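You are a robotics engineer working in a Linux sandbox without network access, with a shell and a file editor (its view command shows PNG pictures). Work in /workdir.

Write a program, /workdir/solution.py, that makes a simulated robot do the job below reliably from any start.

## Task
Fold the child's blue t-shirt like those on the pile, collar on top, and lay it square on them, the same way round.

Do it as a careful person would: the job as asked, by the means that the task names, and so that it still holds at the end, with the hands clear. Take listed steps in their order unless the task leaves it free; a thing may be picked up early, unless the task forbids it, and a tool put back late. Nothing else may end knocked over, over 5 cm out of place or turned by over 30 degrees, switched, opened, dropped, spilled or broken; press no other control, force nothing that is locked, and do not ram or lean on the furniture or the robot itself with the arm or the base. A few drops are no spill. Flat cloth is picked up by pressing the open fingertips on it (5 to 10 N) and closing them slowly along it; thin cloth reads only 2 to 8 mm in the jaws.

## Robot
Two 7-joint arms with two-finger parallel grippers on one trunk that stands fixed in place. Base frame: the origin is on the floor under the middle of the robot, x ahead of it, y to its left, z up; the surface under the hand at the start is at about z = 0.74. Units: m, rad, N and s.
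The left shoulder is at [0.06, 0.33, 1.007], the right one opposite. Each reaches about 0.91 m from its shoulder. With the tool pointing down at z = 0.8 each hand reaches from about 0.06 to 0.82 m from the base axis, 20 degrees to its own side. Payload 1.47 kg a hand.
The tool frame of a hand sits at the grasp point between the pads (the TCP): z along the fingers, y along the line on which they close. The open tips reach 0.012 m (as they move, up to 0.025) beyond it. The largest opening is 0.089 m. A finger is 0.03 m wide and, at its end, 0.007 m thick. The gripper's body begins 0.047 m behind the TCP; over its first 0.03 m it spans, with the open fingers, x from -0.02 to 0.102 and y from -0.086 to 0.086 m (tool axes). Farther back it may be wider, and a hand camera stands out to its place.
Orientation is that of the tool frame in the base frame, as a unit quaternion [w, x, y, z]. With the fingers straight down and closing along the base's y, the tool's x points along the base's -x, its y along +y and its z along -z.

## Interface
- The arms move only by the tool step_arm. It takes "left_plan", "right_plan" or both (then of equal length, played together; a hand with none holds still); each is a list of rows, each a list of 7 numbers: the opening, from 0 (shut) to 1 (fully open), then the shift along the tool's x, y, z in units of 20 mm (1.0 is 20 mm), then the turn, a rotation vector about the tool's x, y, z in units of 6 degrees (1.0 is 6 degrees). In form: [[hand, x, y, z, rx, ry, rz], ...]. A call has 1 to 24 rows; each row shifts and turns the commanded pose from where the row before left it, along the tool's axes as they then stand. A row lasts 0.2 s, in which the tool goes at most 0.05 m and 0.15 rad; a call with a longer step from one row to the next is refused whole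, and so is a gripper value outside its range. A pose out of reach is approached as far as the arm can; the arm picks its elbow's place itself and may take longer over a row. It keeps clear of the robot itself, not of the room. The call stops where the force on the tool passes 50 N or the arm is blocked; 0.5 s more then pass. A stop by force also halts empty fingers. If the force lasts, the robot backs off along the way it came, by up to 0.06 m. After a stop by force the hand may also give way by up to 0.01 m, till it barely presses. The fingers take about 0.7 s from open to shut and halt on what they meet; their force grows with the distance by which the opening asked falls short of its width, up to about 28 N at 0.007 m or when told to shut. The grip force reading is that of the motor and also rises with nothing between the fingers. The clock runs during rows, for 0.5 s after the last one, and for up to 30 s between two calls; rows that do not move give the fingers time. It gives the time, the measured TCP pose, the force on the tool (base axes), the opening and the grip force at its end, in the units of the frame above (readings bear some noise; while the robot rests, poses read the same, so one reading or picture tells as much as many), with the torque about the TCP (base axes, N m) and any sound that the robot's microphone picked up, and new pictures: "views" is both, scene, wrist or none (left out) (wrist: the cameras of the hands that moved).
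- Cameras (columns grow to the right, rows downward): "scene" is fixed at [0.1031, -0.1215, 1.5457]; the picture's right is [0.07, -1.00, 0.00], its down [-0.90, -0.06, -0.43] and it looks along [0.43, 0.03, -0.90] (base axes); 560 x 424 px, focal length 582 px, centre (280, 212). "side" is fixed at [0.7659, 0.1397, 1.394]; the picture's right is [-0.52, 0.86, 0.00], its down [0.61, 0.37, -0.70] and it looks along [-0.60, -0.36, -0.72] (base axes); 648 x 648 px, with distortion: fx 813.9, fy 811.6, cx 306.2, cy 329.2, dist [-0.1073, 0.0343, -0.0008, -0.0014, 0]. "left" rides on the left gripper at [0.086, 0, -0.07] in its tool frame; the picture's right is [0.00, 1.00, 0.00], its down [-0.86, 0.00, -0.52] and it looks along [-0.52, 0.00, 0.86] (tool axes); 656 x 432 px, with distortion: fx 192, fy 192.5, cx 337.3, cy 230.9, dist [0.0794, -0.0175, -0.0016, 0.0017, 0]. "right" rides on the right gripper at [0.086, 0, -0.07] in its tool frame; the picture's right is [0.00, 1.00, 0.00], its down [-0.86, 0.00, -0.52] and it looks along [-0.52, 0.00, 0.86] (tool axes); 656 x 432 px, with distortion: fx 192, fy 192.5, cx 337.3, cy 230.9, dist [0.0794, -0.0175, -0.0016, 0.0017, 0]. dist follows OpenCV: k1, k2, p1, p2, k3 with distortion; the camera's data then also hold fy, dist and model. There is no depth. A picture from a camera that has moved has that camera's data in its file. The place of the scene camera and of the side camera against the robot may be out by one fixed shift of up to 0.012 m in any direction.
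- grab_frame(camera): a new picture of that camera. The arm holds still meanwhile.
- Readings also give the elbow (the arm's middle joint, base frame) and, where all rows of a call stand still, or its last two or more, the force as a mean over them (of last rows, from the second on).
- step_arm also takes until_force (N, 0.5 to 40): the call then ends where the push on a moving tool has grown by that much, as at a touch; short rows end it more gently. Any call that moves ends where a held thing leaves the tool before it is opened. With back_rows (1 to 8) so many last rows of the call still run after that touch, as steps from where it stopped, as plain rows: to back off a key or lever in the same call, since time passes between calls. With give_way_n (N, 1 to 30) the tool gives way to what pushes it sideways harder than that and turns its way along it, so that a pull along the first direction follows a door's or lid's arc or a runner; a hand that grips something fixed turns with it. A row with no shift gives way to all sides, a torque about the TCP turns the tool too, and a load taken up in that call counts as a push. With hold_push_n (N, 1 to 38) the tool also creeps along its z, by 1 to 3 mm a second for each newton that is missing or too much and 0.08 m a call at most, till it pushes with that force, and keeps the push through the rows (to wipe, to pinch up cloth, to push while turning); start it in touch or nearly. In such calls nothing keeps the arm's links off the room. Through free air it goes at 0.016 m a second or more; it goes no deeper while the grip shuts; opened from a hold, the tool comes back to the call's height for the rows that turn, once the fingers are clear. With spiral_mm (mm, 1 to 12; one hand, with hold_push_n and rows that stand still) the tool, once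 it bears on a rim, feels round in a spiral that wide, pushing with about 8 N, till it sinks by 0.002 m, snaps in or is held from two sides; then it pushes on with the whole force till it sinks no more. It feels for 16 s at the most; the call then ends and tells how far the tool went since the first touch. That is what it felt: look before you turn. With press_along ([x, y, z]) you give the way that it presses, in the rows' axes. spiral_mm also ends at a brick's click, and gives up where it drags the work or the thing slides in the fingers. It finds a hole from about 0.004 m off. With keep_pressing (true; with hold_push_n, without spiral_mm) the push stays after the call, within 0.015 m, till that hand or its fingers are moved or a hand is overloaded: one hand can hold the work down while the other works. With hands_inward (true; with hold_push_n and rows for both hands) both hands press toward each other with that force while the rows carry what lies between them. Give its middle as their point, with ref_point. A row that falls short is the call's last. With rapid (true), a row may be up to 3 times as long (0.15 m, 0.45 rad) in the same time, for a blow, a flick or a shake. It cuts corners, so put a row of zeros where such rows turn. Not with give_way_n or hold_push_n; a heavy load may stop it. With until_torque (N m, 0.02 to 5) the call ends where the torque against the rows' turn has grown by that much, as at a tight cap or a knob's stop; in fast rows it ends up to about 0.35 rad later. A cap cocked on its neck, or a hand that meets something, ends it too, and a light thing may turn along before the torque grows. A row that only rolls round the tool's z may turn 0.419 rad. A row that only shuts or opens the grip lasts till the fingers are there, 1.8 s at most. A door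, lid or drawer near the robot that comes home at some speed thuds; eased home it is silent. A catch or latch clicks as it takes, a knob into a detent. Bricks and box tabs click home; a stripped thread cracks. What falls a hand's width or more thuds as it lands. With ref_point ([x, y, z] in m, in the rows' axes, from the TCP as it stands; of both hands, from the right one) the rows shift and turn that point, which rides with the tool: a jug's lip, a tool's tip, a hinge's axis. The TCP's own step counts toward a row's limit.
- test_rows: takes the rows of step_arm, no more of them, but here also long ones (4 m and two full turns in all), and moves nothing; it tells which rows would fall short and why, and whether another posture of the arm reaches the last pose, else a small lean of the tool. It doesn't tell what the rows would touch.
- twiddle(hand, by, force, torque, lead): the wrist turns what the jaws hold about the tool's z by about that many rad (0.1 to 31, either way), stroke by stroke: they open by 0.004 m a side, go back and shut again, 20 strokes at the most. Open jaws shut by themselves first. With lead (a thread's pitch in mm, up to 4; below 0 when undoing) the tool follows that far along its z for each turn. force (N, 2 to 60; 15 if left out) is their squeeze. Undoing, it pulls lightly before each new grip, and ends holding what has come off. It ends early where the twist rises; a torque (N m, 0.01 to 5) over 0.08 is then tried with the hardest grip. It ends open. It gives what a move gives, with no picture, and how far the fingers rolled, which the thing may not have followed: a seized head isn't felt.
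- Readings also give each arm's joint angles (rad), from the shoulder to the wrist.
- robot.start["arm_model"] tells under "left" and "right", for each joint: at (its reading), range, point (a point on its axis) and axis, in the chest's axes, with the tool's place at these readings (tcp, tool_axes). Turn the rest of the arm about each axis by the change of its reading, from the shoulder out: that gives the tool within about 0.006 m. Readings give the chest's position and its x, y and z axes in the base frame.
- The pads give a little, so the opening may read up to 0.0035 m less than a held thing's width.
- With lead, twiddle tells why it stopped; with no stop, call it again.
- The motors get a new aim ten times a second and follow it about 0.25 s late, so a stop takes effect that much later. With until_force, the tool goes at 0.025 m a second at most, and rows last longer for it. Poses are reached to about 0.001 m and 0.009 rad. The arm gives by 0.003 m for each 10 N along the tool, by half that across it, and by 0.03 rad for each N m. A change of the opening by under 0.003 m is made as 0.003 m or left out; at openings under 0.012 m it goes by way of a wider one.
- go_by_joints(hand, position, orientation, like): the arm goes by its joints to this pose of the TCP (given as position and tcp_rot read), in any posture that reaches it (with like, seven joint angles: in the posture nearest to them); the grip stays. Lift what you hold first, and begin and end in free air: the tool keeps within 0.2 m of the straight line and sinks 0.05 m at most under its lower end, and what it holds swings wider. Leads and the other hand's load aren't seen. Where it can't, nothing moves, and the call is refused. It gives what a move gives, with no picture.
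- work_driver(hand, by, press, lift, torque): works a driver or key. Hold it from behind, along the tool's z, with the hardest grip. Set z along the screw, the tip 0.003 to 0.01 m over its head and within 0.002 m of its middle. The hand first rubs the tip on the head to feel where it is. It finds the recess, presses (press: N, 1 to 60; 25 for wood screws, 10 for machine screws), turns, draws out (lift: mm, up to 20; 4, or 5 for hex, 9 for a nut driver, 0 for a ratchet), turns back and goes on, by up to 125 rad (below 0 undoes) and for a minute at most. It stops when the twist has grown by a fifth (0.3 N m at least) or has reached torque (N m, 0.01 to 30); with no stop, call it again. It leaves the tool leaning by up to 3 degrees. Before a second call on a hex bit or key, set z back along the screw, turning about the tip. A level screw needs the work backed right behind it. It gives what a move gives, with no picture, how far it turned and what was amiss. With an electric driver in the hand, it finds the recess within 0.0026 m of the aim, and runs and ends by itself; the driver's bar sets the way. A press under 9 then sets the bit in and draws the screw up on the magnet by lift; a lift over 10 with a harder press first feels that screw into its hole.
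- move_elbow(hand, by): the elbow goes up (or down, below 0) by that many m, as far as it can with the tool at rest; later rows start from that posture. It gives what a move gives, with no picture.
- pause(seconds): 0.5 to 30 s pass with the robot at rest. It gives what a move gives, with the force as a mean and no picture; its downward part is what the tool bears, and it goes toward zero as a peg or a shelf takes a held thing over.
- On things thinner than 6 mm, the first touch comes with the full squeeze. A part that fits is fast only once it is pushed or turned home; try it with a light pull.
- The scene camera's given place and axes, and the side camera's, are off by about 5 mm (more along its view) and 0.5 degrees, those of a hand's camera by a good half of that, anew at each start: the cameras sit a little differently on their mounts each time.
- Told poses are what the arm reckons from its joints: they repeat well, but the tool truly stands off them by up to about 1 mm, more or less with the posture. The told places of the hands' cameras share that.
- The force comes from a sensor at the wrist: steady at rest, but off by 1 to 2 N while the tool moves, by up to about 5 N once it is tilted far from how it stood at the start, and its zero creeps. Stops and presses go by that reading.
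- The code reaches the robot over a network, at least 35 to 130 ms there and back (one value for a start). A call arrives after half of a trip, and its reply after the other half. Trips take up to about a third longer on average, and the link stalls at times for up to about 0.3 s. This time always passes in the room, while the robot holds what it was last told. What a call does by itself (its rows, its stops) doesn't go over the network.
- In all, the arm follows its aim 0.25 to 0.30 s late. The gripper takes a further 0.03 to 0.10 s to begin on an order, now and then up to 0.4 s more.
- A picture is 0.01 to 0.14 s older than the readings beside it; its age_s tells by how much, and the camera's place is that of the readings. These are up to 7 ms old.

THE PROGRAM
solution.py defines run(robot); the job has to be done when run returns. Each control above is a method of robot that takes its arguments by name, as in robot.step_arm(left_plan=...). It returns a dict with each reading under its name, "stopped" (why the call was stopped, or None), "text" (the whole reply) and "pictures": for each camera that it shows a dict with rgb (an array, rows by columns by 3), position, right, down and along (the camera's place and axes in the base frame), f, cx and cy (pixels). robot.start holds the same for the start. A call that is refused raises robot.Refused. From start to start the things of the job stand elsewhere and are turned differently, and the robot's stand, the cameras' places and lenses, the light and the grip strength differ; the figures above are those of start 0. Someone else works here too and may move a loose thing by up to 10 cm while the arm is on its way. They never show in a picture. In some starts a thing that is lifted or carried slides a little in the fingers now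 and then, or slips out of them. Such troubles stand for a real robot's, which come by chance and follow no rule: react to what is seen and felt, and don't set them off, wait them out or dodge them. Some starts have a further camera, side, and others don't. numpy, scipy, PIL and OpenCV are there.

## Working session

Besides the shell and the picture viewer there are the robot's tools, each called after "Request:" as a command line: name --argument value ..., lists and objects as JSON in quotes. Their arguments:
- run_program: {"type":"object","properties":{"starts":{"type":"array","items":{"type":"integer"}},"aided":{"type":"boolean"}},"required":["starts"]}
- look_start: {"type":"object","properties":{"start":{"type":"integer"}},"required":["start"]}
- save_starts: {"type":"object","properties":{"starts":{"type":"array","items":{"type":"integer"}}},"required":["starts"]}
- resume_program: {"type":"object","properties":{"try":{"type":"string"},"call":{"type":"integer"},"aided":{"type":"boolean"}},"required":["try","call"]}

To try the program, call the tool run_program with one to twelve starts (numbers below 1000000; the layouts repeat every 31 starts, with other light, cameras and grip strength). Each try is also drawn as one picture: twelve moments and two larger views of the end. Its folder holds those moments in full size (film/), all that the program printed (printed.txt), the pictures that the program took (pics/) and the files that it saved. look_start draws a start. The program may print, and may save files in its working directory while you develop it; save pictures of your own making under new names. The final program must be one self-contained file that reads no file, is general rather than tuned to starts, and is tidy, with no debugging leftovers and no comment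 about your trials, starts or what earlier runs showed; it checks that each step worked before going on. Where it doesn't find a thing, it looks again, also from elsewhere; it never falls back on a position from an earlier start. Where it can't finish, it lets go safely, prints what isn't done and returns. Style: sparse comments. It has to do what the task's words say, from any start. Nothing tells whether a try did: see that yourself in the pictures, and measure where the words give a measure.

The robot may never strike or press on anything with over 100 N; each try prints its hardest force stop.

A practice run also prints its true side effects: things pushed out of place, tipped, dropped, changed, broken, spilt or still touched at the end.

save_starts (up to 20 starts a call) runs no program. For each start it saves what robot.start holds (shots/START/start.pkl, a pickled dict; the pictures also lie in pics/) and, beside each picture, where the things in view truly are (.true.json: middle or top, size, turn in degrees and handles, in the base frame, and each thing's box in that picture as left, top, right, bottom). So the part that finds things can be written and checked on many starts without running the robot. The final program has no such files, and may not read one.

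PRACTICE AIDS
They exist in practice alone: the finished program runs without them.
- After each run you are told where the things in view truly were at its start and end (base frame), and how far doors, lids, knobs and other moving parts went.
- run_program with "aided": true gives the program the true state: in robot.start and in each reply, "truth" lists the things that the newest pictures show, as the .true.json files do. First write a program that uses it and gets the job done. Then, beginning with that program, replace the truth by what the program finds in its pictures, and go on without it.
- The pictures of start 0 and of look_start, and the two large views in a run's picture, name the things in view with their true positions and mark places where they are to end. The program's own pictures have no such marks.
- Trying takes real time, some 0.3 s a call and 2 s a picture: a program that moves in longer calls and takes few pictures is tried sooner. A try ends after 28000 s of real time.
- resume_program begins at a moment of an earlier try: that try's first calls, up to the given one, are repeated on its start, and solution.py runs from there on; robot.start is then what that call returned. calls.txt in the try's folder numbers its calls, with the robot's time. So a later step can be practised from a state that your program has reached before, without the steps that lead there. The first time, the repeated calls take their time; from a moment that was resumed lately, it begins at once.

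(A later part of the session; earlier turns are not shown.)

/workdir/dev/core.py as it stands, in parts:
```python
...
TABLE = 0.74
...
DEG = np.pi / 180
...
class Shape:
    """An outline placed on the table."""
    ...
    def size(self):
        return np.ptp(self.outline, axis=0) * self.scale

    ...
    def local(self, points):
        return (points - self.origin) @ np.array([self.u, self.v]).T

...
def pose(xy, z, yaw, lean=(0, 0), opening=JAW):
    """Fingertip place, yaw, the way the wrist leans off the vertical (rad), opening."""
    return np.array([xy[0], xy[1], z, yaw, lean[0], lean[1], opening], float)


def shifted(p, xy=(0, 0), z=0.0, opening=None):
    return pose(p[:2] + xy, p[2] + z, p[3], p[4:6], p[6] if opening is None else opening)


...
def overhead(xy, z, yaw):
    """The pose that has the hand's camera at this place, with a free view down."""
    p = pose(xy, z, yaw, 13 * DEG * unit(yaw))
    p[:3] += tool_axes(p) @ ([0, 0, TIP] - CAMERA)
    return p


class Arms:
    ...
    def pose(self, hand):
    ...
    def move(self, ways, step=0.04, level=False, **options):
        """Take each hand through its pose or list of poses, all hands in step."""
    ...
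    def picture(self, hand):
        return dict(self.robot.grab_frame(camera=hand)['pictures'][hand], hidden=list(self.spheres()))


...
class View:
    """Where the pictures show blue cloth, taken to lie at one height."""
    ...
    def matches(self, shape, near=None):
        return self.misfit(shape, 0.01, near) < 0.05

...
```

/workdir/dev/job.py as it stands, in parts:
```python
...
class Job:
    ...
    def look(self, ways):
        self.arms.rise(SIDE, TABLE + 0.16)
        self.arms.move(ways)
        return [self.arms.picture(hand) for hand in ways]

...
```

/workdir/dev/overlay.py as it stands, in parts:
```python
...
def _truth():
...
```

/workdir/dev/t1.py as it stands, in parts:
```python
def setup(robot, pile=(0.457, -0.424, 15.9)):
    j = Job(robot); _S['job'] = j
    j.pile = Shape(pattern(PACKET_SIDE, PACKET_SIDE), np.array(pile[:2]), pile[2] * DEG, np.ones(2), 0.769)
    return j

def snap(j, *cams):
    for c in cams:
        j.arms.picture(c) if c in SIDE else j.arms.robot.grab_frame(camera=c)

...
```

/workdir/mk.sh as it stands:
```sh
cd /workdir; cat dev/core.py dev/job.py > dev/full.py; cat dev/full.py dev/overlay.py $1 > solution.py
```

```bash
cd /workdir && cat dev/job.py && cat dev/overlay.py && cat dev/t1.py && cat dev/t.py
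```

```text
# ---------------------------------------------------------------- the job

@dataclass
class Grip:
    """A pinch on the cloth's edge, given in the shape's own frame."""
    edge: tuple
    outward: float
    yaw: float
    bite: float
    lean: float
    splay: float = 0.0

    def pose(self, shape, z):
        out = unit(shape.angle + self.outward)
        opening = self.bite + 0.01
        return pose(shape.place(self.edge) + out * (opening / 2 - self.bite), z, shape.angle + self.yaw,
                    out * self.lean + shape.v * self.splay, opening)


class Job:
    def __init__(self, robot):
        self.arms = Arms(robot)
        self.shirt = Shape(pattern(OPEN_SIDE, OPEN_SIDE), np.array([0.28, 0.0]), 0.0, np.ones(2), TABLE + 0.002)
        self.pile = None

    # looking

    def look(self, ways):
        self.arms.rise(SIDE, TABLE + 0.16)
        self.arms.move(ways)
        return [self.arms.picture(hand) for hand in ways]

    def parked(self, hand):
        return pose((0.42, 0.3 * SIDE[hand]), TABLE + 0.26, np.pi * SIDE[hand])

    def wide_looks(self):
        for x, y in (0, 0), (0.06, 0.1), (-0.06, -0.12):
            y += np.clip(self.shirt.middle[1], -0.05, 0.05)
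            yield self.look({h: overhead((0.53 + x, y + 0.19 * s), TABLE + 0.44, np.pi * s) for h, s in SIDE.items()})

    def find_shirt(self, outline, free=3):
        for pictures in self.wide_looks():
            found = View(pictures, self.shirt.height).find(replace(self.shirt, outline=outline), 0.35, 35 * DEG, free)
            if found:
                self.shirt = found
                return pictures
        raise Trouble('the shirt does not lie as it should')

    def find_pile(self):
        guess = Shape(pattern(PACKET_SIDE, PACKET_SIDE), np.array([0.45, -0.3]), 0.0, np.ones(2), TABLE + 0.03)
        for pictures in self.wide_looks():
            rough = View(pictures, guess.height).search(guess, 1.0, 90 * DEG)
            spots = [rough.middle + (0, y) for y in (0.06, -0.06, 0)]
            *pair, above = (self.look({'right': overhead(xy, TABLE + 0.32, -np.pi)})[0] for xy in spots)
            rough.height = pile_height(pair, rough) - 0.006
            view = View([above], rough.height)
            rough = view.search(rough, 0.15, 90 * DEG)
            fits = [view.fit(replace(rough, angle=wrap(rough.angle + k * np.pi / 2))) for k in range(4)]
            self.pile = min(fits, key=lambda fit: view.misfit(fit, 0))
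            if view.matches(self.pile):
                return
        raise Trouble('no pile in view')

    def find_packet(self):
        """Look down on the folded shirt."""
        for offset in (0, 0), (-0.04, 0.08), (-0.08, -0.05):
            spot = self.shirt.middle + offset
            pictures = self.look({'right': overhead(spot, TABLE + 0.32, -np.pi)})
            found = View(pictures, self.shirt.height).find(self.shirt, 0.15, 25 * DEG)
            if found:
                self.shirt = found
                return
        raise Trouble('the folded shirt does not lie as it should')

    # handling

    def locate(self, hand, shape, grip):
        """The shape as the hand's camera sees it near the grip."""
        view, near = View([self.arms.picture(hand)], shape.height), shape.place(grip.edge)
        seen = view.fit(shape, 2, near)
        if np.linalg.norm(seen.origin - shape.origin) > 0.025 or not view.matches(seen, near):
            raise Trouble('the shirt is not where it was')
        return seen

    def pinch(self, grips, clearance=0.06):
        """Pinch the shirt's edge; the inner fingers stay put while the outer ones gather the cloth."""
        arms = self.arms
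        arms.move({h: [g.pose(self.shirt, TABLE + z) for z in (0.16, clearance)] for h, g in grips.items()})
        shapes = {h: self.locate(h, self.shirt, g) for h, g in grips.items()}
        arms.move({h: g.pose(shapes[h], TABLE + 0.011) for h, g in grips.items()}, step=0.03)
        arms.press(grips, 6)
        if not all(View([arms.picture(h)], shapes[h].height).matches(shapes[h], shapes[h].place(g.edge)) for h, g in grips.items()):
            raise Trouble('the shirt has moved from under the fingers')
        ways = {}
        for h, g in grips.items():
            p = arms.pose(h)
            inward = -unit(shapes[h].angle + g.outward) * (p[6] - 0.004) / 2
            ways[h] = [shifted(p, inward * k, opening=p[6] * (1 - k)) for k in np.minimum(np.arange(1, 10) / 8, 1)]
        arms.move(ways, hold_push_n=6)
        if min(arms.width(h) for h in grips) < 0.0015:
            raise Trouble('the pinch caught too little cloth')
        return shapes

    def release(self, backs, opening):
        """Open and sweep each hand back, low, so that the pinched edge falls flat."""
        sweep = (0.1, 0, 0.5), (0.3, 0, 1), (0.65, 0, 1), (1, 0.003, 1), (1.25, 0.02, 1), (1.25, 0.06, 1)
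        now = {h: self.arms.pose(h) for h in backs}
        self.arms.move({h: [shifted(now[h], back * k, z, opening * o) for k, z, o in sweep] for h, back in backs.items()})

    def slide(self, hand, spot, yaw, route, clearance):
        """Press on a spot of the shirt and take it through the route's origins and angles."""
        arms = self.arms

        def on(shape, z):
            return pose(shape.place(spot), z, shape.angle + yaw)

        other = 'left' if hand == 'right' else 'right'
        arms.move({hand: on(self.shirt, TABLE + 0.16), other: self.parked(other)}, level=True)
        arms.move({hand: on(self.shirt, TABLE + clearance)}, level=True)
        arms.press([hand], 7)
        z = arms.pose(hand)[2]
        shapes = [replace(self.shirt, origin=origin, angle=angle) for origin, angle in route]
        arms.move({hand: [on(shape, z) for shape in shapes]}, step=0.025, level=True, hold_push_n=7)
        self.shirt = shapes[-1]

    def bring_in_reach(self, grips, x):
        """Slide the shirt to lie straight before the robot, unless the grips are in easy reach."""
        for _ in range(3):
            if all(self.arms.stretch(h, g.pose(self.shirt, TABLE)) < REACH[1] for h, g in grips.items()):
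                return
            goal = replace(self.shirt, origin=np.array([x, 0.0]), angle=0.0)
            while gap(goal, self.pile) < 0.05:
                goal.origin += (0, 0.005)
            hand = 'left' if self.shirt.middle[1] > 0 else 'right'
            self.slide(hand, (0.18, 0), 1.5 * np.pi * SIDE[hand], [(goal.origin, goal.angle)], -0.003)
            self.find_shirt(self.shirt.outline)

    # steps

    def fold_side(self, far, outline):
        """The far hand takes its own side's sleeve, the other one the hem's corner."""
        s, near = SIDE[far], 'left' if far == 'right' else 'right'
        slant = {near: 0, far: 10 * DEG}
        edges = {near: (0.018, 0.165 * s), far: (0.343, 0.254 * s)}
        grips = {h: Grip(edges[h], s * (np.pi / 2 - slant[h]), np.pi * SIDE[h] - s * slant[h], 0.025, 6 * DEG) for h in SIDE}
        self.bring_in_reach(grips, self.shirt.origin[0])
        self.arms.elbows_out()
        crease = self.pile.size[1] / 2 - 0.005
        ways = {}
        for h, shape in self.pinch(grips).items():
            p, out = self.arms.pose(h), s * shape.v
            radius = s * shape.local(p[:2])[1] - crease
            ways[h] = [pose(p[:2] + out * (radius * (np.cos(k * np.pi) - 1) + 0.018 * k),
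                            p[2] + 0.002 + 0.8 * radius * np.sin(k * np.pi) + 0.008 * k,
                            p[3] + 2 * s * slant[h] * k, p[4:6] * (1 - k), 0) for k in np.arange(1, 13) / 12]
        self.arms.move(ways)
        self.release({h: -0.036 * s * self.shirt.v for h in SIDE}, 0.021)
        self.find_shirt(outline)

    def fold_across(self):
        """Take both shoulders down to the hem. The upper half hangs upright, so that the sleeves stay flat on it."""
        arms = self.arms
        grips = {h: Grip((0.427, 0.07 * s), 0, 1.5 * np.pi * s, 0.028, 7 * DEG, 3 * DEG * s) for h, s in SIDE.items()}
        self.bring_in_reach(grips, 0.225)
        arms.elbows_out()
        shirt = self.shirt
        arms.move({h: shifted(g.pose(shirt, TABLE + 0.2), (-0.08, 0.06 * SIDE[h])) for h, g in grips.items()})
        self.pinch(grips)

        # Draw the strip straight, and far enough from the table's edge for the collar to come down on the table.
        draw = max(0.03, 0.29 - shirt.origin[0]) * shirt.u
        drawn = {h: shifted(arms.pose(h), draw + 0.003 * s * shirt.v, 0.015) for h, s in SIDE.items()}
        arms.move({h: [shifted(arms.pose(h), z=0.015), p] for h, p in drawn.items()})
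        shirt = replace(shirt, origin=shirt.origin + draw)
        crease = 0.402 - self.pile.size[0]

        def arch(shape, h, k):
            u, v = shape.local(drawn[h][:2])
            c, s = np.cos(k * np.pi), abs(np.sin(k * np.pi))
            return pose(shape.origin + (crease + (u - crease) * c * abs(c) ** 0.7 + 0.028 * k) * shape.u + v * shape.v,
                        drawn[h][2] + 0.93 * (u - crease) * s ** 1.7 - 0.003 * k, shape.angle + grips[h].yaw,
                        shape.v * grips[h].splay + shape.u * (7 - 17 * k) * DEG, 0)

        arms.move({h: [arch(shirt, h, k / 14) for k in range(1, 8)] for h in SIDE}, step=0.045)
        view = View([arms.picture(h) for h in SIDE], shirt.height + 0.004)
        hem = view.fit(shirt, 3, shirt.origin - 0.03 * shirt.u, 0.15)
        if view.matches(hem, hem.origin):
            along = np.mean([p[:2] for p in drawn.values()], axis=0) - hem.origin
            shirt = replace(hem, angle=np.arctan2(along[1], along[0]))
        arms.move({h: [arch(shirt, h, k / 14) for k in range(8, 15)] for h in SIDE}, step=0.045)
        self.release({h: -0.035 * shirt.u for h in SIDE}, 0.027)
        self.shirt = Shape(self.pile.outline, shirt.place((0.075, 0)), shirt.angle + np.pi, self.pile.scale, TABLE + 0.015)
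        self.arms.rise(SIDE, TABLE + 0.16)
        self.arms.move({'left': shifted(self.arms.pose('left'), (0.05, 0.2), 0.1)})
        self.arms.move({'left': self.parked('left')})
        self.find_packet()

    def set_behind_pile(self):
        """Turn the packet like the pile and slide it round to the pile's collar end."""
        for _ in range(3):
            pile, packet = self.pile, self.shirt
            behind = (pile.size[0] + packet.size[0]) / 2 + 0.055
            u, v = pile.local(packet.middle)
            turn = (packet.angle - pile.angle + np.pi / 2) % (2 * np.pi) - np.pi / 2
            if abs(u - behind) < 0.02 and abs(v) < 0.015 and abs(turn) < 5 * DEG:
                return
            self.shirt = replace(packet, angle=pile.angle + turn)
            route = [(np.clip(u, 0.17, behind), 0.27), (behind + 0.005, 0.19)] if v > 0.2 else []
            route = [(pile.origin + a * pile.u + b * pile.v, pile.angle) for a, b in route + [(behind, 0)]]
            self.slide('right', (-0.025, 0), -np.pi, route, 0.01)
            self.find_packet()
        raise Trouble('the folded shirt does not line up with the pile')

    def draw_onto_pile(self):
        arms, pile, packet = self.arms, self.pile, self.shirt
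        grip = Grip((packet.outline[0, 0], 0), np.pi, -1.5 * np.pi, 0.036, 10 * DEG)
        self.pinch({'right': grip}, 0.09)
        start = arms.pose('right')
        end = pile.origin - pile.u * (packet.size[0] / 2 - 0.019) + pile.v * packet.local(start[:2])[1]
        top = pile.height + 0.012
        course = (0.05, 0.038), (0.3, 0.043), (0.5, 0.028), (0.75, 0.015), (1, 0.01)
        arms.move({'right': [pose(start[:2] + (end - start[:2]) * k, top + z, pile.angle + grip.yaw, -30 * DEG * pile.u, 0)
                             for k, z in course]}, step=0.02)
        p = arms.pose('right')
        arms.move({'right': [shifted(p, -pile.u * back, z, opening) for back, z, opening in
                             ((0.004, 0, 0.022), (0.012, 0, 0.04), (0.024, 0.01, 0.04), (0.036, 0.03, 0.04), (0.04, 0.09, 0.04))]})
        self.look({'right': overhead(pile.middle, TABLE + 0.34, -np.pi)})

    def do(self):
        self.find_shirt(self.shirt.outline, free=5)
        self.find_pile()
        self.find_shirt(self.shirt.outline, free=5)
        self.fold_side('right', pattern(OPEN_SIDE, FOLDED_SIDE))
        self.fold_side('left', pattern(FOLDED_SIDE, FOLDED_SIDE))
        self.fold_across()
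        self.set_behind_pile()
        self.draw_onto_pile()


def gap(a, b):
    return cKDTree(a.border()[0]).query(b.border()[0])[0].min()


def run(robot):
    try:
        Job(robot).do()
    except Trouble as trouble:
        print('Not done:', trouble)


# ======== development overlay ========
import pickle as _pk, traceback as _tb
_LOG = open('log.txt', 'w', buffering=1)
_S = {'n': 0, 'truth': [], 'k': 0, 'job': None}


def _log(*a):
    print('%6.1f' % _S['job'].arms.reading['t'] if _S['job'] else '', *a, file=_LOG)


def _f(sh):
    return '(%.3f %.3f) %.1f size %.3f %.3f h %.3f' % (*sh.origin, sh.angle / DEG, *sh.size, sh.height)


def _truth():
    for t in _S['truth']:
        if 'neck' in t:
            _log('     T', 'own', [c[:2] for c in t['own_corners']], 'cor', [c[:2] for c in t['corners']], 'top', t['top_z'], 'neck', t['neck'])
        elif 'folded' in t['name'] and t['centre'][2] > 0.76 and _S.get('P') != t['centre']:
            _S['P'] = t['centre']
            _log('     P', t['centre'], t['yaw'] + 90)


def _picture(self, hand):
    r = self.robot.grab_frame(camera=hand)
    _S['truth'] = r.get('truth', [])
    _S['n'] += 1
    pic = dict(r['pictures'][hand], hidden=list(self.spheres()), n=_S['n'])
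    _pk.dump({k: v for k, v in pic.items() if k != 'rgb'}, open('h%03d.pkl' % _S['n'], 'wb'))
    return pic


Arms.picture = _picture
_view_init, _matches = View.__init__, View.matches


def _vi(self, pictures, height):
    _view_init(self, pictures, height)
    self.pictures, self.h = pictures, height


def _m(self, shape, near=None):
    ok = _matches(self, shape, near)
    _S['k'] += 1
    mis = [round(float(self.misfit(shape, m, near)), 3) for m in (0, 0.005, 0.01)]
    _log('   fit', _S['k'], 'pics', [p['n'] for p in self.pictures], _f(shape), 'mis', mis, '' if ok else 'NO MATCH')
    tot = W = 0
    for p in self.pictures:
        rgb, w = top_view(p, self.h)
        tot, W = tot + rgb * w[..., None], W + w
    im = np.uint8(255 * np.clip(tot / np.maximum(W, 1e-9)[..., None] / 255, 0, 1) ** 0.8)[..., ::-1].copy()
    half = 0.3 if shape.size[0] > 0.3 and near is None else 0.15
    k = 0.3 / half
    im = cv2.resize(im, None, fx=k, fy=k, interpolation=cv2.INTER_CUBIC)
    px = lambda p: np.int32(np.round(((np.asarray(p) - ORIGIN) / CELL + 0.5) * k - 0.5))[..., ::-1]
    cv2.polylines(im, [px(shape.place(shape.outline))], True, (0, 0, 255), 1)
    c = px(shape.middle if near is None else near)
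    im = cv2.getRectSubPix(im, (300, 300), (float(c[0]) + .5, float(c[1]) + .5))[::-1, ::-1].copy()
    cv2.putText(im, str(_S['k']), (3, 14), 0, 0.5, (0, 255, 0) if ok else (0, 0, 255), 2)
    cv2.imwrite('fit%03d.png' % _S['k'], im)
    return ok


View.__init__, View.matches = _vi, _m


def _wrap(cls, name, after=None):
    f = getattr(cls, name)

    def g(self, *a, **k):
        if cls is Job:
            _S['job'] = self
            if not after: _log('>', name, *[x for x in a if isinstance(x, str)])
        try:
            out = f(self, *a, **k)
        except Trouble as e:
            _log('!!', name, e)
            _log([l for l in _S['job'].arms.reading['text'].split('\n') if 'reach' in l or 'joint ang' in l or 'stop' in l])
            raise
        if after:
            after(self, *a)
        return out
    setattr(cls, name, g)


for _n in ('fold_side', 'fold_across', 'set_behind_pile', 'draw_onto_pile', 'slide'):
    _wrap(Job, _n)
for _n in ('find_shirt', 'find_packet'):
    _wrap(Job, _n, lambda s, *a: (_log('  shirt', _f(s.shirt)), _truth()))
_wrap(Job, 'find_pile', lambda s, *a: (_log('  pile', _f(s.pile)), _truth()))
_play = Arms.play


def _p(self, plans, **o):
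    _S['calls'] = _S.get('calls', 0) + 1
    try:
        _play(self, plans, **o)
    finally:
        r = self.reading
        if o or r['stopped'] or min(self.opening[h] for h in plans) < 0.001:
            _log('      call', _S['calls'] + _S['n'], *['%s tip %s F %s w %.4f j3 %.1f' % (h[0], self.pose(h)[:3].round(3).tolist(), r[h + '_force'], self.width(h), r[h + '_joint angles'][2]) for h in plans], r['stopped'] or '')


Arms.play = _p
_eo = Arms.elbows_out


def _e(self):
    a = [np.round(self.reading[h + '_joint angles'], 1).tolist() for h in SIDE]
    _eo(self)
    _log('   elbows', a, [np.round(self.reading[h + '_joint angles'], 1).tolist() for h in SIDE])


Arms.elbows_out = _e
_dp = Job.draw_onto_pile


def _d(self):
    _dp(self)
    _truth()
    v = View([self.arms.picture('right')], self.pile.height + 0.02); v.matches(self.pile)


Job.draw_onto_pile = _d
_run = run


def run(robot):
    try:
        (globals().get('trial') or _run)(robot)
    except Exception:
        print(_tb.format_exc()[-250:]); _log(_tb.format_exc())
    _truth()
def setup(robot, pile=(0.457, -0.424, 15.9)):
    j = Job(robot); _S['job'] = j
    j.pile = Shape(pattern(PACKET_SIDE, PACKET_SIDE), np.array(pile[:2]), pile[2] * DEG, np.ones(2), 0.769)
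    return j

def snap(j, *cams):
    for c in cams:
        j.arms.picture(c) if c in SIDE else j.arms.robot.grab_frame(camera=c)

def across_v(self, vv=0.066, edge=0.428, crease=0.184, hk=0.75, pw=1.0, spread=0.0, t1=10, loss=0.028, zend=0.012, hem=0.29, sweep=0.035, bite=0.028, cuts=(9, 12), op=0.027):
    grips = {h: Grip((edge, vv * s), 0, 1.5 * np.pi * s, bite, 7 * DEG, 3 * DEG * s) for h, s in SIDE.items()}
    shirt = self.shirt
    self.arms.move({h: shifted(g.pose(shirt, TABLE + 0.2), (-0.08, 0.06 * SIDE[h])) for h, g in grips.items()})
    self.pinch(grips)
    draw = max(0, hem - shirt.origin[0]) * shirt.u
    ways = {}
    for h in SIDE:
        p = self.arms.pose(h)
        radius = shirt.local(p[:2])[0] - crease
        splay = shirt.v * grips[h].splay
        sp = shirt.v * SIDE[h] * spread
        ways[h] = [shifted(p, z=0.015), shifted(p, draw + sp, 0.015)]
        for k in np.arange(1, 15) / 14:
            c, s = np.cos(k * np.pi), abs(np.sin(k * np.pi))
            ways[h].append(pose(p[:2] + draw + sp + shirt.u * (radius * (np.sign(c) * abs(c) ** pw - 1) + loss * k),
                         p[2] + hk * radius * s ** pw + 0.015 * (1 - k) + zend * k, p[3], splay + shirt.u * (7 - (7 + t1) * k) * DEG, 0))
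    for a, b in zip((0,) + cuts, cuts + (99,)):
        self.arms.move({h: w[a:b] for h, w in ways.items()}, step=0.045)
        snap(self, 'left'); _truth()
    self.release({h: -sweep * shirt.u for h in SIDE}, op)
    self.shirt = Shape(self.pile.outline, shirt.place((0.085, 0)) + draw, shirt.angle + np.pi, self.pile.scale, TABLE + 0.018)
    self.arms.rise(SIDE, TABLE + 0.16)
    inspect(self)

def inspect(self):
    c = self.shirt.middle
    self.arms.move({'left': pose(c + (0, 0.3), 0.86, 1.5 * np.pi, (0, 0.2)), 'right': overhead(c, TABLE + 0.26, -1.5 * np.pi)})
    snap(self, 'left', 'right', 'side')
    pic = self.arms.picture('right'); _truth()
    v = View([pic], self.shirt.height); v.matches(v.fit(v.search(self.shirt, 0.1, 10 * DEG)))
def trial(robot):
    j = setup(robot, (0.341, -0.431, 3))
    j.shirt = Shape(pattern(OPEN_SIDE, OPEN_SIDE), np.array([0.260, -0.002]), 11.3 * DEG, np.array([1.004, 0.99]), 0.742)
    _log(robot.start['text'][:900])
    j.fold_side('right', pattern(OPEN_SIDE, FOLDED_SIDE))
```

```bash
cd /workdir && ls runs | tail -30 && tail -30 runs/023_start25/log.txt && tail -25 runs/023_start25/calls.txt | cut -c1-200
```

```text
006_start12
007_start12
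008_start12
008_start4
009_start12
010_start12
011_start12
012_start12
013_start12
014_start12
015_start12
017_start13
017_start18
017_start2
017_start25
018_start12
018_start13
018_start18
019_start12
020_start12
021_start12
022_start18
023_start12
023_start13
023_start18
023_start2
023_start25
023_start26
023_start30
023_start8
 106.6       call 75 l tip [0.646, 0.05, 0.742] F [-0.2, 1.4, 5.8] w 0.0379 j3 0.4 r tip [0.642, -0.08, 0.743] F [0.1, -1.4, 5.5] w 0.0389 j3 0.3 
 106.6    fit 19 pics [30] (0.224 -0.004) -1.9 size 0.441 0.185 h 0.742 mis [0.066, 0.001, 0.0] 
 106.6    fit 20 pics [31] (0.225 0.003) -1.9 size 0.441 0.185 h 0.742 mis [0.099, 0.011, 0.0] 
 109.6       call 78 l tip [0.629, 0.05, 0.743] F [1.7, -0.6, 6.5] w 0.0065 j3 0.4 r tip [0.626, -0.078, 0.744] F [1.5, 0.0, 5.4] w 0.0065 j3 0.3 
 111.3       call 79 l tip [0.688, 0.051, 0.753] F [-0.5, -0.7, 0.4] w 0.0032 j3 0.4 r tip [0.684, -0.084, 0.754] F [0.0, 0.3, -0.3] w 0.0029 j3 0.2 
 114.1       call 80 l tip [0.489, 0.058, 0.956] F [0.1, -0.1, 0.0] w 0.0032 j3 0.5 r tip [0.484, -0.076, 0.957] F [0.0, 0.2, -0.3] w 0.0029 j3 0.3 
 114.1    fit 21 pics [32, 33] (0.285 -0.003) -1.8 size 0.441 0.185 h 0.742 mis [0.176, 0.055, 0.001] 
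 117.3       call 83 l tip [0.28, 0.064, 0.755] F [0.7, -0.2, 2.3] w 0.0032 j3 0.9 r tip [0.275, -0.071, 0.756] F [0.6, 0.2, 2.0] w 0.0029 j3 0.7 
 130.7    fit 22 pics [34] (0.364 -0.003) 178.0 size 0.215 0.184 h 0.755 mis [0.101, 0.021, 0.0] 
 130.7   shirt (0.364 -0.003) 178.0 size 0.215 0.184 h 0.755
 130.7      T own [[0.276, -0.024], [0.285, 0.01], [0.341, -0.028], [0.371, 0.029]] cor [[0.26, -0.09], [0.457, -0.102], [0.465, 0.082], [0.264, 0.083]] top 0.774 neck [0.254, -0.008, 0.742]
 130.7 > set_behind_pile
 130.7 > slide right
 140.4       call 94 r tip [0.389, -0.003, 0.739] F [-0.1, -0.4, 1.6] w 0.0888 j3 -0.1 
 141.8       call 95 r tip [0.389, -0.003, 0.736] F [-0.1, -1.1, 5.0] w 0.0892 j3 -0.1 
 147.2       call 96 r tip [0.549, -0.259, 0.734] F [-2.1, 1.4, 7.2] w 0.0905 j3 -0.6 
 151.0       call 97 r tip [0.636, -0.56, 0.735] F [0.0, 2.4, 7.1] w 0.0900 j3 -0.6 
 154.0    fit 23 pics [35] (0.671 -0.552) -3.8 size 0.214 0.181 h 0.755 mis [0.08, 0.006, 0.0] 
 154.0   shirt (0.671 -0.552) -3.8 size 0.214 0.181 h 0.755
 154.0      T own [[0.749, -0.543], [0.741, -0.577], [0.691, -0.535], [0.652, -0.589]] cor [[0.556, -0.641], [0.756, -0.65], [0.768, -0.476], [0.569, -0.457]] top 0.773 neck [0.77, -0.558, 0.742]
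 154.0 > draw_onto_pile
 158.2    fit 24 pics [36] (0.669 -0.556) -3.8 size 0.214 0.181 h 0.755 mis [0.082, 0.012, 0.0] 
 161.4       call 104 r tip [0.577, -0.55, 0.743] F [-0.9, 1.5, 3.7] w 0.0468 j3 -0.7 
 161.4    fit 25 pics [37] (0.669 -0.556) -3.8 size 0.214 0.181 h 0.755 mis [0.078, 0.006, 0.0] 
 164.1       call 106 r tip [0.597, -0.553, 0.744] F [-2.3, 0.4, 5.3] w 0.0067 j3 -0.7 
 168.7       call 107 r tip [0.301, -0.53, 0.788] F [1.0, 0.0, 0.8] w 0.0065 j3 -0.4 
 175.7      T own [[0.47, -0.526], [0.457, -0.546], [0.409, -0.514], [0.367, -0.568]] cor [[0.271, -0.614], [0.468, -0.63], [0.479, -0.456], [0.282, -0.44]] top 0.816 neck [0.481, -0.539, 0.789]
 175.7      P [0.355, -0.536, 0.771] -7.0
 175.7    fit 26 pics [39] (0.390 -0.535) -6.1 size 0.218 0.180 h 0.765 mis [0.235, 0.119, 0.081] NO MATCH
 175.7      T own [[0.47, -0.526], [0.457, -0.546], [0.409, -0.514], [0.367, -0.568]] cor [[0.271, -0.614], [0.468, -0.63], [0.479, -0.456], [0.282, -0.44]] top 0.816 neck [0.481, -0.539, 0.789]
91 127.3 s step_arm
92 130.7 s step_arm
93 130.7 s grab_frame
94 136.6 s step_arm
95 137.5 s step_arm
96 138.9 s step_arm
97 140.4 s step_arm
98 141.8 s step_arm
99 147.2 s step_arm
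100 151.0 s step_arm
101 152.6 s step_arm
102 154.0 s step_arm
103 154.1 s grab_frame
104 158.2 s step_arm
105 158.5 s grab_frame
106 160.0 s step_arm
107 161.4 s step_arm
108 161.5 s grab_frame
109 164.1 s step_arm
110 168.7 s step_arm
111 170.5 s step_arm
112 171.3 s step_arm
113 175.7 s step_arm
114 175.8 s grab_frame
115 175.8 s grab_frame
```

```bash
cd /workdir && cat runs/023_start25/printed.txt; ls runs/023_start25 | head -80; cat dev/sheet.py; cat dev/grid.py; cat dev/mock.py
```

```text
calls.txt
film
film.png
fit001.png
fit002.png
fit003.png
fit004.png
fit005.png
fit006.png
fit007.png
fit008.png
fit009.png
fit010.png
fit011.png
fit012.png
fit013.png
fit014.png
fit015.png
fit016.png
fit017.png
fit018.png
fit019.png
fit020.png
fit021.png
fit022.png
fit023.png
fit024.png
fit025.png
fit026.png
h001.pkl
h002.pkl
h003.pkl
h004.pkl
h005.pkl
h006.pkl
h007.pkl
h008.pkl
h009.pkl
h010.pkl
h011.pkl
h012.pkl
h013.pkl
h014.pkl
h015.pkl
h016.pkl
h017.pkl
h018.pkl
h019.pkl
h020.pkl
h021.pkl
h022.pkl
h023.pkl
h024.pkl
h025.pkl
h026.pkl
h027.pkl
h028.pkl
h029.pkl
h030.pkl
h031.pkl
h032.pkl
h033.pkl
h034.pkl
h035.pkl
h036.pkl
h037.pkl
h038.pkl
h039.pkl
log.txt
pics
printed.txt
solution.py
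import sys, glob, cv2, numpy as np, os
# sheet.py run pattern [cols] [scale] [from] [to]
run=sys.argv[1]; pat=sys.argv[2]; cols=int(sys.argv[3]) if len(sys.argv)>3 else 3; sc=float(sys.argv[4]) if len(sys.argv)>4 else 0.8
a=int(sys.argv[5]) if len(sys.argv)>5 else 1; b=int(sys.argv[6]) if len(sys.argv)>6 else 9999
run=glob.glob(f'/workdir/runs/{run}*')[0]
fs=sorted(f for p in pat.split(',') for f in glob.glob(f'{run}/pics/*{p}.png'))
fs=[f for f in fs if a<=int(os.path.basename(f).split('_')[0])<=b]
W,H=int(656*sc),int(432*sc); ims=[]
for f in fs:
    im=cv2.imread(f); k=min(W/im.shape[1],H/im.shape[0]); im=cv2.resize(im,None,fx=k,fy=k,interpolation=cv2.INTER_AREA)
    o=np.zeros((H,W,3),np.uint8); o[:min(H,im.shape[0]),:min(W,im.shape[1])]=im[:H,:W]
    cv2.putText(o,os.path.basename(f)[:-4],(4,16),0,0.55,(0,0,255),2); ims.append(o)
while len(ims)%cols: ims.append(ims[0]*0)
cv2.imwrite('/workdir/out/sheet.png',np.vstack([np.hstack(ims[i:i+cols]) for i in range(0,len(ims),cols)]))
print(len(fs))
import sys,glob,cv2,re,numpy as np
# grid.py run [starts]: per start one row with the whole-shape fits after each step
run=sys.argv[1]; rows=[]
dirs=[f'/workdir/runs/{run}_start{s}' for s in sys.argv[2:]] or sorted(glob.glob(f'/workdir/runs/{run}_*'))
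for d in dirs:
    L=open(d+'/log.txt').read().split('\n'); ks=[]; step=''
    for i,l in enumerate(L):
        m=re.search(r'> (fold_side \w+|fold_across|set_behind|draw_onto)',l)
        if m: step=m.group(1)
        m=re.search(r' fit (\d+) ',l)
        if m and step:
            whole=any(x in L[i+1] for x in ('  shirt','!! find')) or (step=='draw_onto' and not any(' fit ' in x or 'call' in x for x in L[i+1:]))
            if whole: ks.append((step,int(m.group(1))))
    last={}
    for s,k in ks: last[s]=k
    ims=[cv2.imread(f'{d}/fit{k:03d}.png') for k in last.values()]
    ims+=[np.zeros((300,300,3),np.uint8)]*(5-len(ims)); r=np.hstack(ims); cv2.putText(r,d.split('start')[-1],(3,290),0,0.8,(0,0,255),2); rows.append(r)
im=np.vstack(rows)
if len(rows)>5: im=cv2.resize(im,None,fx=0.7,fy=0.7,interpolation=cv2.INTER_AREA)
cv2.imwrite('/workdir/out/g.png',im)
# kinematic mock: checks python errors, reach, hand clearance on all layouts
import sys,json,pickle,importlib.util,numpy as np
from scipy.spatial.transform import Rotation as Rot
spec=importlib.util.spec_from_file_location('sol',sys.argv[1]); S=importlib.util.module_from_spec(spec); sys.modules['sol']=S; spec.loader.exec_module(S)
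L=json.load(open('/workdir/dev/layouts.json'))
class R:
    class Refused(Exception): pass
    def __init__(s,n):
        s.start=pickle.load(open(f'/workdir/shots/{n}/start.pkl','rb')); s.r=dict(s.start); s.t=0; s.calls=0; s.gap=(9,''); s.j7=0; s.lean={}
        s.yaw={h:0.0 for h in S.SIDE}; s.tag=''; s.st={}
    def step_arm(s,**kw):
        r=dict(s.r); n=0; s.calls+=1
        n=max(len(kw.get(h+'_plan',[])) for h in S.SIDE); assert 1<=n<=24
        for i in range(n):
            for h in S.SIDE:
                if h+'_plan' not in kw: continue
                row=np.array(kw[h+'_plan'][i]); assert 0<=row[0]<=1 and np.linalg.norm(row[1:4])<=2.5 and np.linalg.norm(row[4:])*6*S.DEG<=0.15,(s.tag,row)
                w,x,y,z=r[h+'_tcp_rot']; A=Rot.from_quat([x,y,z,w]); p=np.array(r[h+'_position'])+A.apply(row[1:4]*0.02); A=A*Rot.from_rotvec(row[4:]*6*S.DEG)
                x,y,z,w=A.as_quat(); r[h+'_tcp_rot']=[w,x,y,z]; r[h+'_position']=p; r[h+'_grip_width']=max(row[0]*0.0888,0.003)
                M=A.as_matrix(); yw=np.arctan2(-M[0,1],M[1,1]); s.yaw[h]+=S.wrap(yw-s.yaw[h]); o=p-[0.06,0.33*S.SIDE[h],0]
                j=-np.pi+S.SIDE[h]*(s.yaw[h]-np.arctan2(o[1],o[0])); r[h+'_joint angles']=[0]*6+[j]
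                if s.calls>2: s.j7=max(s.j7,abs(j))
                if p[2]<0.86: s.lean[s.tag]=max(s.lean.get(s.tag,0),round(np.degrees(np.arccos(min(1,-M[2,2])))))
                r[h+'_force']=[0,0,kw.get('hold_push_n',0)]
            s.arms.reading=r; b=list(s.arms.spheres()); k=len(b)//2; c=np.array([q[0] for q in b]); q=np.array([q[1] for q in b])
            g=(np.linalg.norm(c[:k,None]-c[None,k:],axis=2)-q[:k,None]-q[None,k:]).min()
            s.st[s.tag]=min(s.st.get(s.tag,999),round(g*1000))
        s.t+=n*0.2+0.5; r['stopped']=None; s.r=r; return r
    def go_by_joints(s,**k): return s.r
    def grab_frame(s,camera): return {'pictures':{camera:{}}}
class FakeView:
    def __init__(s,p,h): pass
    def search(s,shape,*a): return S.replace(shape,origin=PILE[0],angle=PILE[1]) if abs(shape.size[0]-0.22)<0.05 else shape
    def fit(s,shape,*a,**k): return shape
    def find(s,shape,*a,**k):
        global HEM
        if HEM: shape=S.replace(shape,origin=HEM[0],angle=HEM[1]); HEM=None
        return shape
    def misfit(s,shape,*a,**k): return abs(S.wrap(shape.angle-PILE[1]))
    def matches(s,*a,**k): return True
S.View=FakeView; S.pile_height=lambda *a:0.775
for name in ('fold_side','fold_across','set_behind_pile','draw_onto_pile','slide'):
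    def wrapit(name,f):
        def g(self,*a,**k):
            r=self.arms.robot; old=r.tag; r.tag=name[:6]+(a[0][0] if a and isinstance(a[0],str) else '')+('P' if old.startswith('set') else ''); out=f(self,*a,**k); r.tag=old; return out
        setattr(S.Job,name,g)
    wrapit(name,getattr(S.Job,name))
for n in (map(int,sys.argv[2:]) if sys.argv[2:] else range(31)):
    l=L[str(n)]; HEM=(np.array(l['hem']),l['a']); PILE=(np.array(l['pc']),l['pa'])
    r=R(n); j=S.Job(r); r.arms=j.arms; r.yaw={h:j.arms.pose(h)[3] for h in S.SIDE}; msg=''
    try: j.do()
    except S.Trouble as e: msg='TROUBLE %s %s'%(r.tag,e)
    print(n,'t%.0f j7 %.1f'%(r.t,r.j7),'lean',' '.join(f'{k}:{v}' for k,v in r.lean.items() if k),'gap',' '.join(f'{k}:{v}' for k,v in r.st.items() if v<40),msg)
```

```bash
cd /workdir && cat > dev/t.py <<'EOF'
def pull(j, course, lean=-30, step=0.02, cuts=None):
    arms, pile, packet = j.arms, j.pile, j.shirt
    start = arms.pose('right')
    end = pile.origin - pile.u * (packet.size[0] / 2 - 0.019) + pile.v * packet.local(start[:2])[1]
    top = 0.782
    for k, z in course:
        arms.move({'right': [pose(start[:2] + (end - start[:2]) * k, top + z, pile.angle - 1.5 * np.pi, lean * DEG * pile.u, 0)]}, step=step)
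        snap(j, 'left'); _truth()
    p = arms.pose('right')
    arms.move({'right': [shifted(p, -pile.u * back, z, opening) for back, z, opening in
                         ((0.004, 0, 0.022), (0.012, 0, 0.04), (0.024, 0.01, 0.04), (0.036, 0.03, 0.04), (0.04, 0.09, 0.04))]})
    snap(j, 'left'); _truth()
    j.look({'right': overhead(pile.middle, TABLE + 0.30, -np.pi)})
    v = View([arms.picture('right')], 0.79); v.matches(pile); _truth()

def trial(robot):
    j = setup(robot, (0.390, -0.535, -6.1))
    j.pile.scale = np.array([0.218 / 0.22, 1.0])
    j.shirt = Shape(j.pile.outline, np.array([0.669, -0.556]), -3.8 * DEG, np.array([0.214 / 0.22, 1.0]), 0.755)
    j.arms.opening['right'] = 0
    j.arms.move({'left': [pose((0.45, -0.1), 0.95, 1.5 * np.pi, (0, 0.3)), pose((0.47, -0.24), 0.80, 1.5 * np.pi, (0, 0.5))]})
    snap(j, 'left'); _truth()
    pull(j, ((0.05, 0.038), (0.2, 0.043), (0.35, 0.04), (0.5, 0.028), (0.65, 0.02), (0.8, 0.014), (1, 0.01)))
EOF
sh mk.sh "dev/t1.py dev/t.py"
```

```text
(no output)
```

Request:
resume_program --try "023_start25" --call 109 --aided true

```text
start 25: the program ran to its end; ended at 186 s after 22 calls; force stops 0; side effects: none; picture: runs/024_start25/film.png
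truly, at the start (base frame, m): small blue t-shirt middle [0.532, -0.091, 0.742], its own corners (two of the hem, then the upper outer ends) [[0.303, -0.261, 0.742], [0.298, 0.072, 0.742], [0.643, 0.163, 0.743], [0.651, -0.341, 0.743]], the middle of its top edge [0.735, -0.087, 0.742], 100% lying open; folded blue t-shirt middle [0.385, -0.538, 0.771], turned -97.0 degrees; folded blue t-shirt middle [0.395, -0.541, 0.75], turned -99.0 degrees
truly, at the end (base frame, m): small blue t-shirt middle [0.376, -0.53, 0.795], its own corners (two of the hem, then the upper outer ends) [[0.474, -0.521, 0.795], [0.461, -0.542, 0.798], [0.413, -0.509, 0.794], [0.372, -0.563, 0.798]], the middle of its top edge [0.486, -0.534, 0.788], 25% lying open; folded blue t-shirt middle [0.363, -0.536, 0.771], turned -96.0 degrees; folded blue t-shirt middle [0.391, -0.541, 0.75], turned -99.0 degrees
```

```bash
cd /workdir && cat runs/024_start25/log.txt | cut -c1-220; python dev/sheet.py 024 left 3 0.8
```

```text
 168.7      T own [[0.751, -0.543], [0.743, -0.577], [0.693, -0.535], [0.655, -0.59]] cor [[0.559, -0.624], [0.759, -0.649], [0.77, -0.476], [0.568, -0.471]] top 0.775 neck [0.772, -0.558, 0.742]
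 168.7      P [0.385, -0.538, 0.771] -7.0
 170.3       call 3 r tip [0.583, -0.551, 0.817] F [-0.5, 0.1, -1.2] w 0.0065 j3 -0.6 
 170.3      T own [[0.723, -0.54], [0.713, -0.574], [0.664, -0.532], [0.631, -0.586]] cor [[0.547, -0.626], [0.728, -0.648], [0.74, -0.472], [0.549, -0.477]] top 0.841 neck [0.744, -0.555, 0.742]
 171.6       call 5 r tip [0.538, -0.547, 0.825] F [-0.1, 0.3, -0.9] w 0.0065 j3 -0.6 
 171.6      T own [[0.671, -0.536], [0.662, -0.57], [0.613, -0.529], [0.583, -0.583]] cor [[0.501, -0.621], [0.677, -0.644], [0.689, -0.469], [0.501, -0.476]] top 0.849 neck [0.693, -0.552, 0.742]
 172.9       call 7 r tip [0.495, -0.543, 0.822] F [-0.1, 0.1, -0.6] w 0.0065 j3 -0.6 
 172.9      T own [[0.631, -0.533], [0.621, -0.567], [0.573, -0.525], [0.541, -0.579]] cor [[0.457, -0.618], [0.636, -0.641], [0.65, -0.466], [0.46, -0.47]] top 0.845 neck [0.653, -0.549, 0.742]
 174.2       call 9 r tip [0.45, -0.541, 0.811] F [0.3, 0.2, -1.0] w 0.0065 j3 -0.6 
 174.2      T own [[0.6, -0.533], [0.59, -0.567], [0.544, -0.524], [0.511, -0.579]] cor [[0.42, -0.62], [0.605, -0.64], [0.622, -0.468], [0.429, -0.458]] top 0.835 neck [0.622, -0.549, 0.742]
 175.5       call 11 r tip [0.406, -0.535, 0.802] F [0.1, 0.0, -0.6] w 0.0065 j3 -0.6 
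 175.5      T own [[0.559, -0.531], [0.549, -0.563], [0.51, -0.521], [0.473, -0.575]] cor [[0.375, -0.614], [0.565, -0.637], [0.582, -0.472], [0.389, -0.449]] top 0.827 neck [0.574, -0.548, 0.742]
 175.5      P [0.378, -0.537, 0.771] -7.0
 176.8       call 13 r tip [0.361, -0.531, 0.796] F [0.2, -0.6, -0.4] w 0.0065 j3 -0.7 
 176.8      T own [[0.521, -0.532], [0.514, -0.552], [0.472, -0.517], [0.429, -0.57]] cor [[0.332, -0.611], [0.527, -0.631], [0.542, -0.468], [0.346, -0.444]] top 0.82 neck [0.529, -0.545, 0.758]
 176.8      P [0.373, -0.537, 0.771] -7.0
 178.1       call 15 r tip [0.303, -0.526, 0.793] F [0.1, -0.5, -0.1] w 0.0065 j3 -0.4 
 178.1      T own [[0.474, -0.521], [0.461, -0.542], [0.413, -0.509], [0.371, -0.563]] cor [[0.276, -0.607], [0.472, -0.625], [0.485, -0.455], [0.287, -0.439]] top 0.819 neck [0.485, -0.534, 0.788]
 178.1      P [0.363, -0.536, 0.771] -6.0
 180.0      T own [[0.474, -0.521], [0.461, -0.542], [0.413, -0.509], [0.372, -0.563]] cor [[0.275, -0.609], [0.473, -0.626], [0.484, -0.452], [0.286, -0.437]] top 0.818 neck [0.486, -0.534, 0.788]
 185.5    fit 1 pics [11] (0.390 -0.535) -6.1 size 0.218 0.180 h 0.769 mis [0.274, 0.112, 0.006] 
 185.5      T own [[0.474, -0.521], [0.461, -0.542], [0.413, -0.509], [0.372, -0.563]] cor [[0.275, -0.609], [0.473, -0.626], [0.484, -0.452], [0.286, -0.437]] top 0.818 neck [0.486, -0.534, 0.788]
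 185.5      T own [[0.474, -0.521], [0.461, -0.542], [0.413, -0.509], [0.372, -0.563]] cor [[0.275, -0.609], [0.473, -0.626], [0.484, -0.452], [0.286, -0.437]] top 0.818 neck [0.486, -0.534, 0.788]
9
```

View /workdir/out/sheet.png

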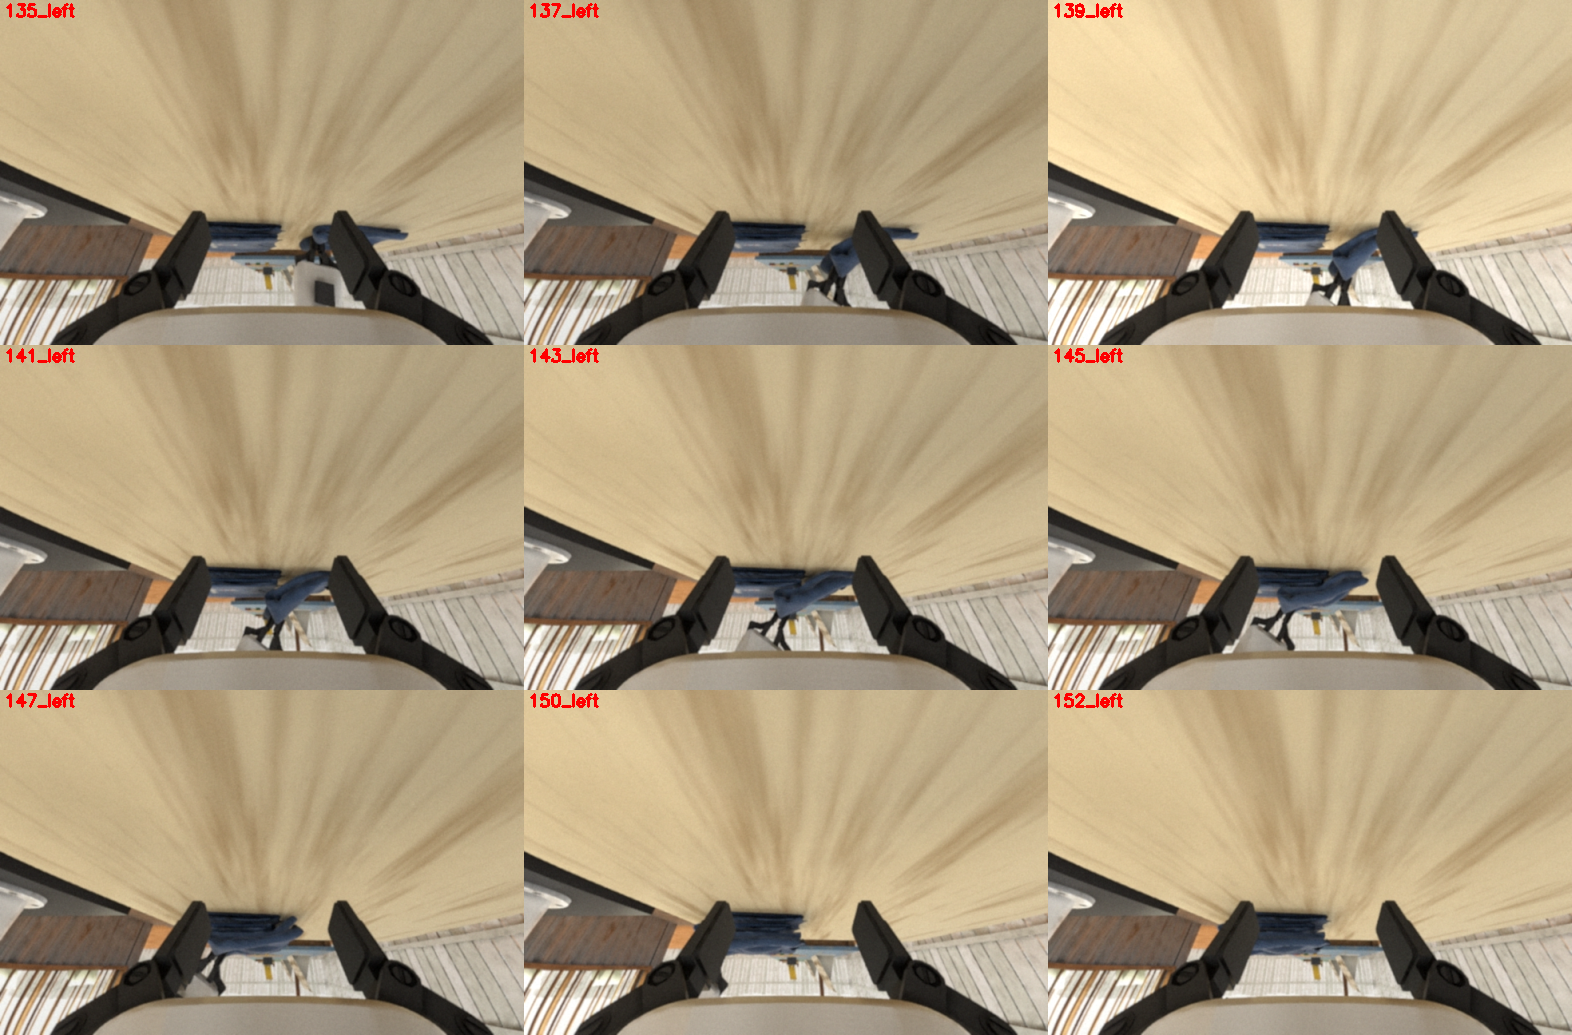

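```bash
cd /workdir && cat > dev/t.py <<'EOF'
def pull(j, course, step=0.02, rel=((0.004, 0, 0.022), (0.012, 0, 0.04), (0.024, 0.01, 0.04), (0.036, 0.03, 0.04), (0.04, 0.09, 0.04))):
    arms, pile, packet = j.arms, j.pile, j.shirt
    start = arms.pose('right')
    edge = pile.origin + pile.u * pile.size[0] / 2 + pile.v * packet.local(start[:2])[1]
    top = 0.782
    for u, z, lean in course:
        arms.move({'right': [pose(edge + u * pile.u, top + z, pile.angle - 1.5 * np.pi, lean * DEG * pile.u, 0)]}, step=step)
        snap(j, 'left'); _truth()
    p = arms.pose('right')
    arms.move({'right': [shifted(p, -pile.u * back, z, opening) for back, z, opening in rel]})
    snap(j, 'left'); _truth()
    j.look({'right': overhead(pile.middle, TABLE + 0.28, -np.pi)})
    v = View([arms.picture('right')], 0.79); v.matches(pile); _truth()

def begin(robot):
    j = setup(robot, (0.390, -0.535, -6.1))
    j.pile.scale = np.array([0.218 / 0.22, 1.0])
    j.shirt = Shape(j.pile.outline, np.array([0.669, -0.556]), -3.8 * DEG, np.array([0.214 / 0.22, 1.0]), 0.755)
    j.arms.opening['right'] = 0
    j.arms.move({'left': [pose((0.45, -0.1), 0.95, 1.5 * np.pi, (0, 0.3)), pose((0.45, -0.27), 0.85, 1.5 * np.pi, (0, 0.85))]})
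    return j

def trial(robot):
    j = begin(robot)
    pull(j, ((0.06, 0.06, -20), (0, 0.11, -20), (-0.06, 0.13, -20), (-0.11, 0.115, -25), (-0.15, 0.08, -30), (-0.18, 0.04, -30), (-0.198, 0.012, -30)))
EOF
cat > dev/side.py <<'EOF'
import sys, glob, cv2, numpy as np, os
# side.py run... : upright crops of the left pictures + last right picture, one block a run
rows=[]
for run in sys.argv[1:]:
    run=glob.glob(f'/workdir/runs/{run}*')[0]
    fs=sorted(glob.glob(f'{run}/pics/*left.png')); ims=[]
    for f in fs[-9:]:
        im=cv2.imread(f)[::-1,::-1][130:330,170:470]; im=np.uint8(255*(im/255)**0.7); im=cv2.resize(im,(384,256),interpolation=cv2.INTER_CUBIC)
        cv2.putText(im,os.path.basename(f)[:3],(4,16),0,0.55,(0,0,255),2); ims.append(im)
    f=sorted(glob.glob(f'{run}/pics/*right.png'))[-1]; im=cv2.imread(f)[30:290,140:530]; im=np.uint8(255*(im/255)**0.7); ims.append(cv2.resize(im,(384,256)))
    while len(ims)%5: ims.append(ims[0]*0)
    rows+=[np.hstack(ims[i:i+5]) for i in range(0,len(ims),5)]
cv2.imwrite('/workdir/out/sheet.png',np.vstack(rows))
EOF
sh mk.sh "dev/t1.py dev/t.py"
```

```text
(no output)
```

Request:
resume_program --try "023_start25" --call 109 --aided true

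```text
start 25: the program ran to its end; ended at 186 s after 21 calls; force stops 0; side effects: none; picture: runs/025_start25/film.png
truly, at the start (base frame, m): small blue t-shirt middle [0.532, -0.091, 0.742], its own corners (two of the hem, then the upper outer ends) [[0.303, -0.261, 0.742], [0.298, 0.072, 0.742], [0.643, 0.163, 0.743], [0.651, -0.341, 0.743]], the middle of its top edge [0.735, -0.087, 0.742], 100% lying open; folded blue t-shirt middle [0.385, -0.538, 0.771], turned -97.0 degrees; folded blue t-shirt middle [0.395, -0.541, 0.75], turned -99.0 degrees
truly, at the end (base frame, m): small blue t-shirt middle [0.374, -0.532, 0.795], its own corners (two of the hem, then the upper outer ends) [[0.471, -0.521, 0.796], [0.458, -0.548, 0.799], [0.411, -0.51, 0.795], [0.378, -0.567, 0.798]], the middle of its top edge [0.487, -0.535, 0.784], 27% lying open; folded blue t-shirt middle [0.385, -0.538, 0.771], turned -97.0 degrees; folded blue t-shirt middle [0.395, -0.541, 0.75], turned -99.0 degrees
```

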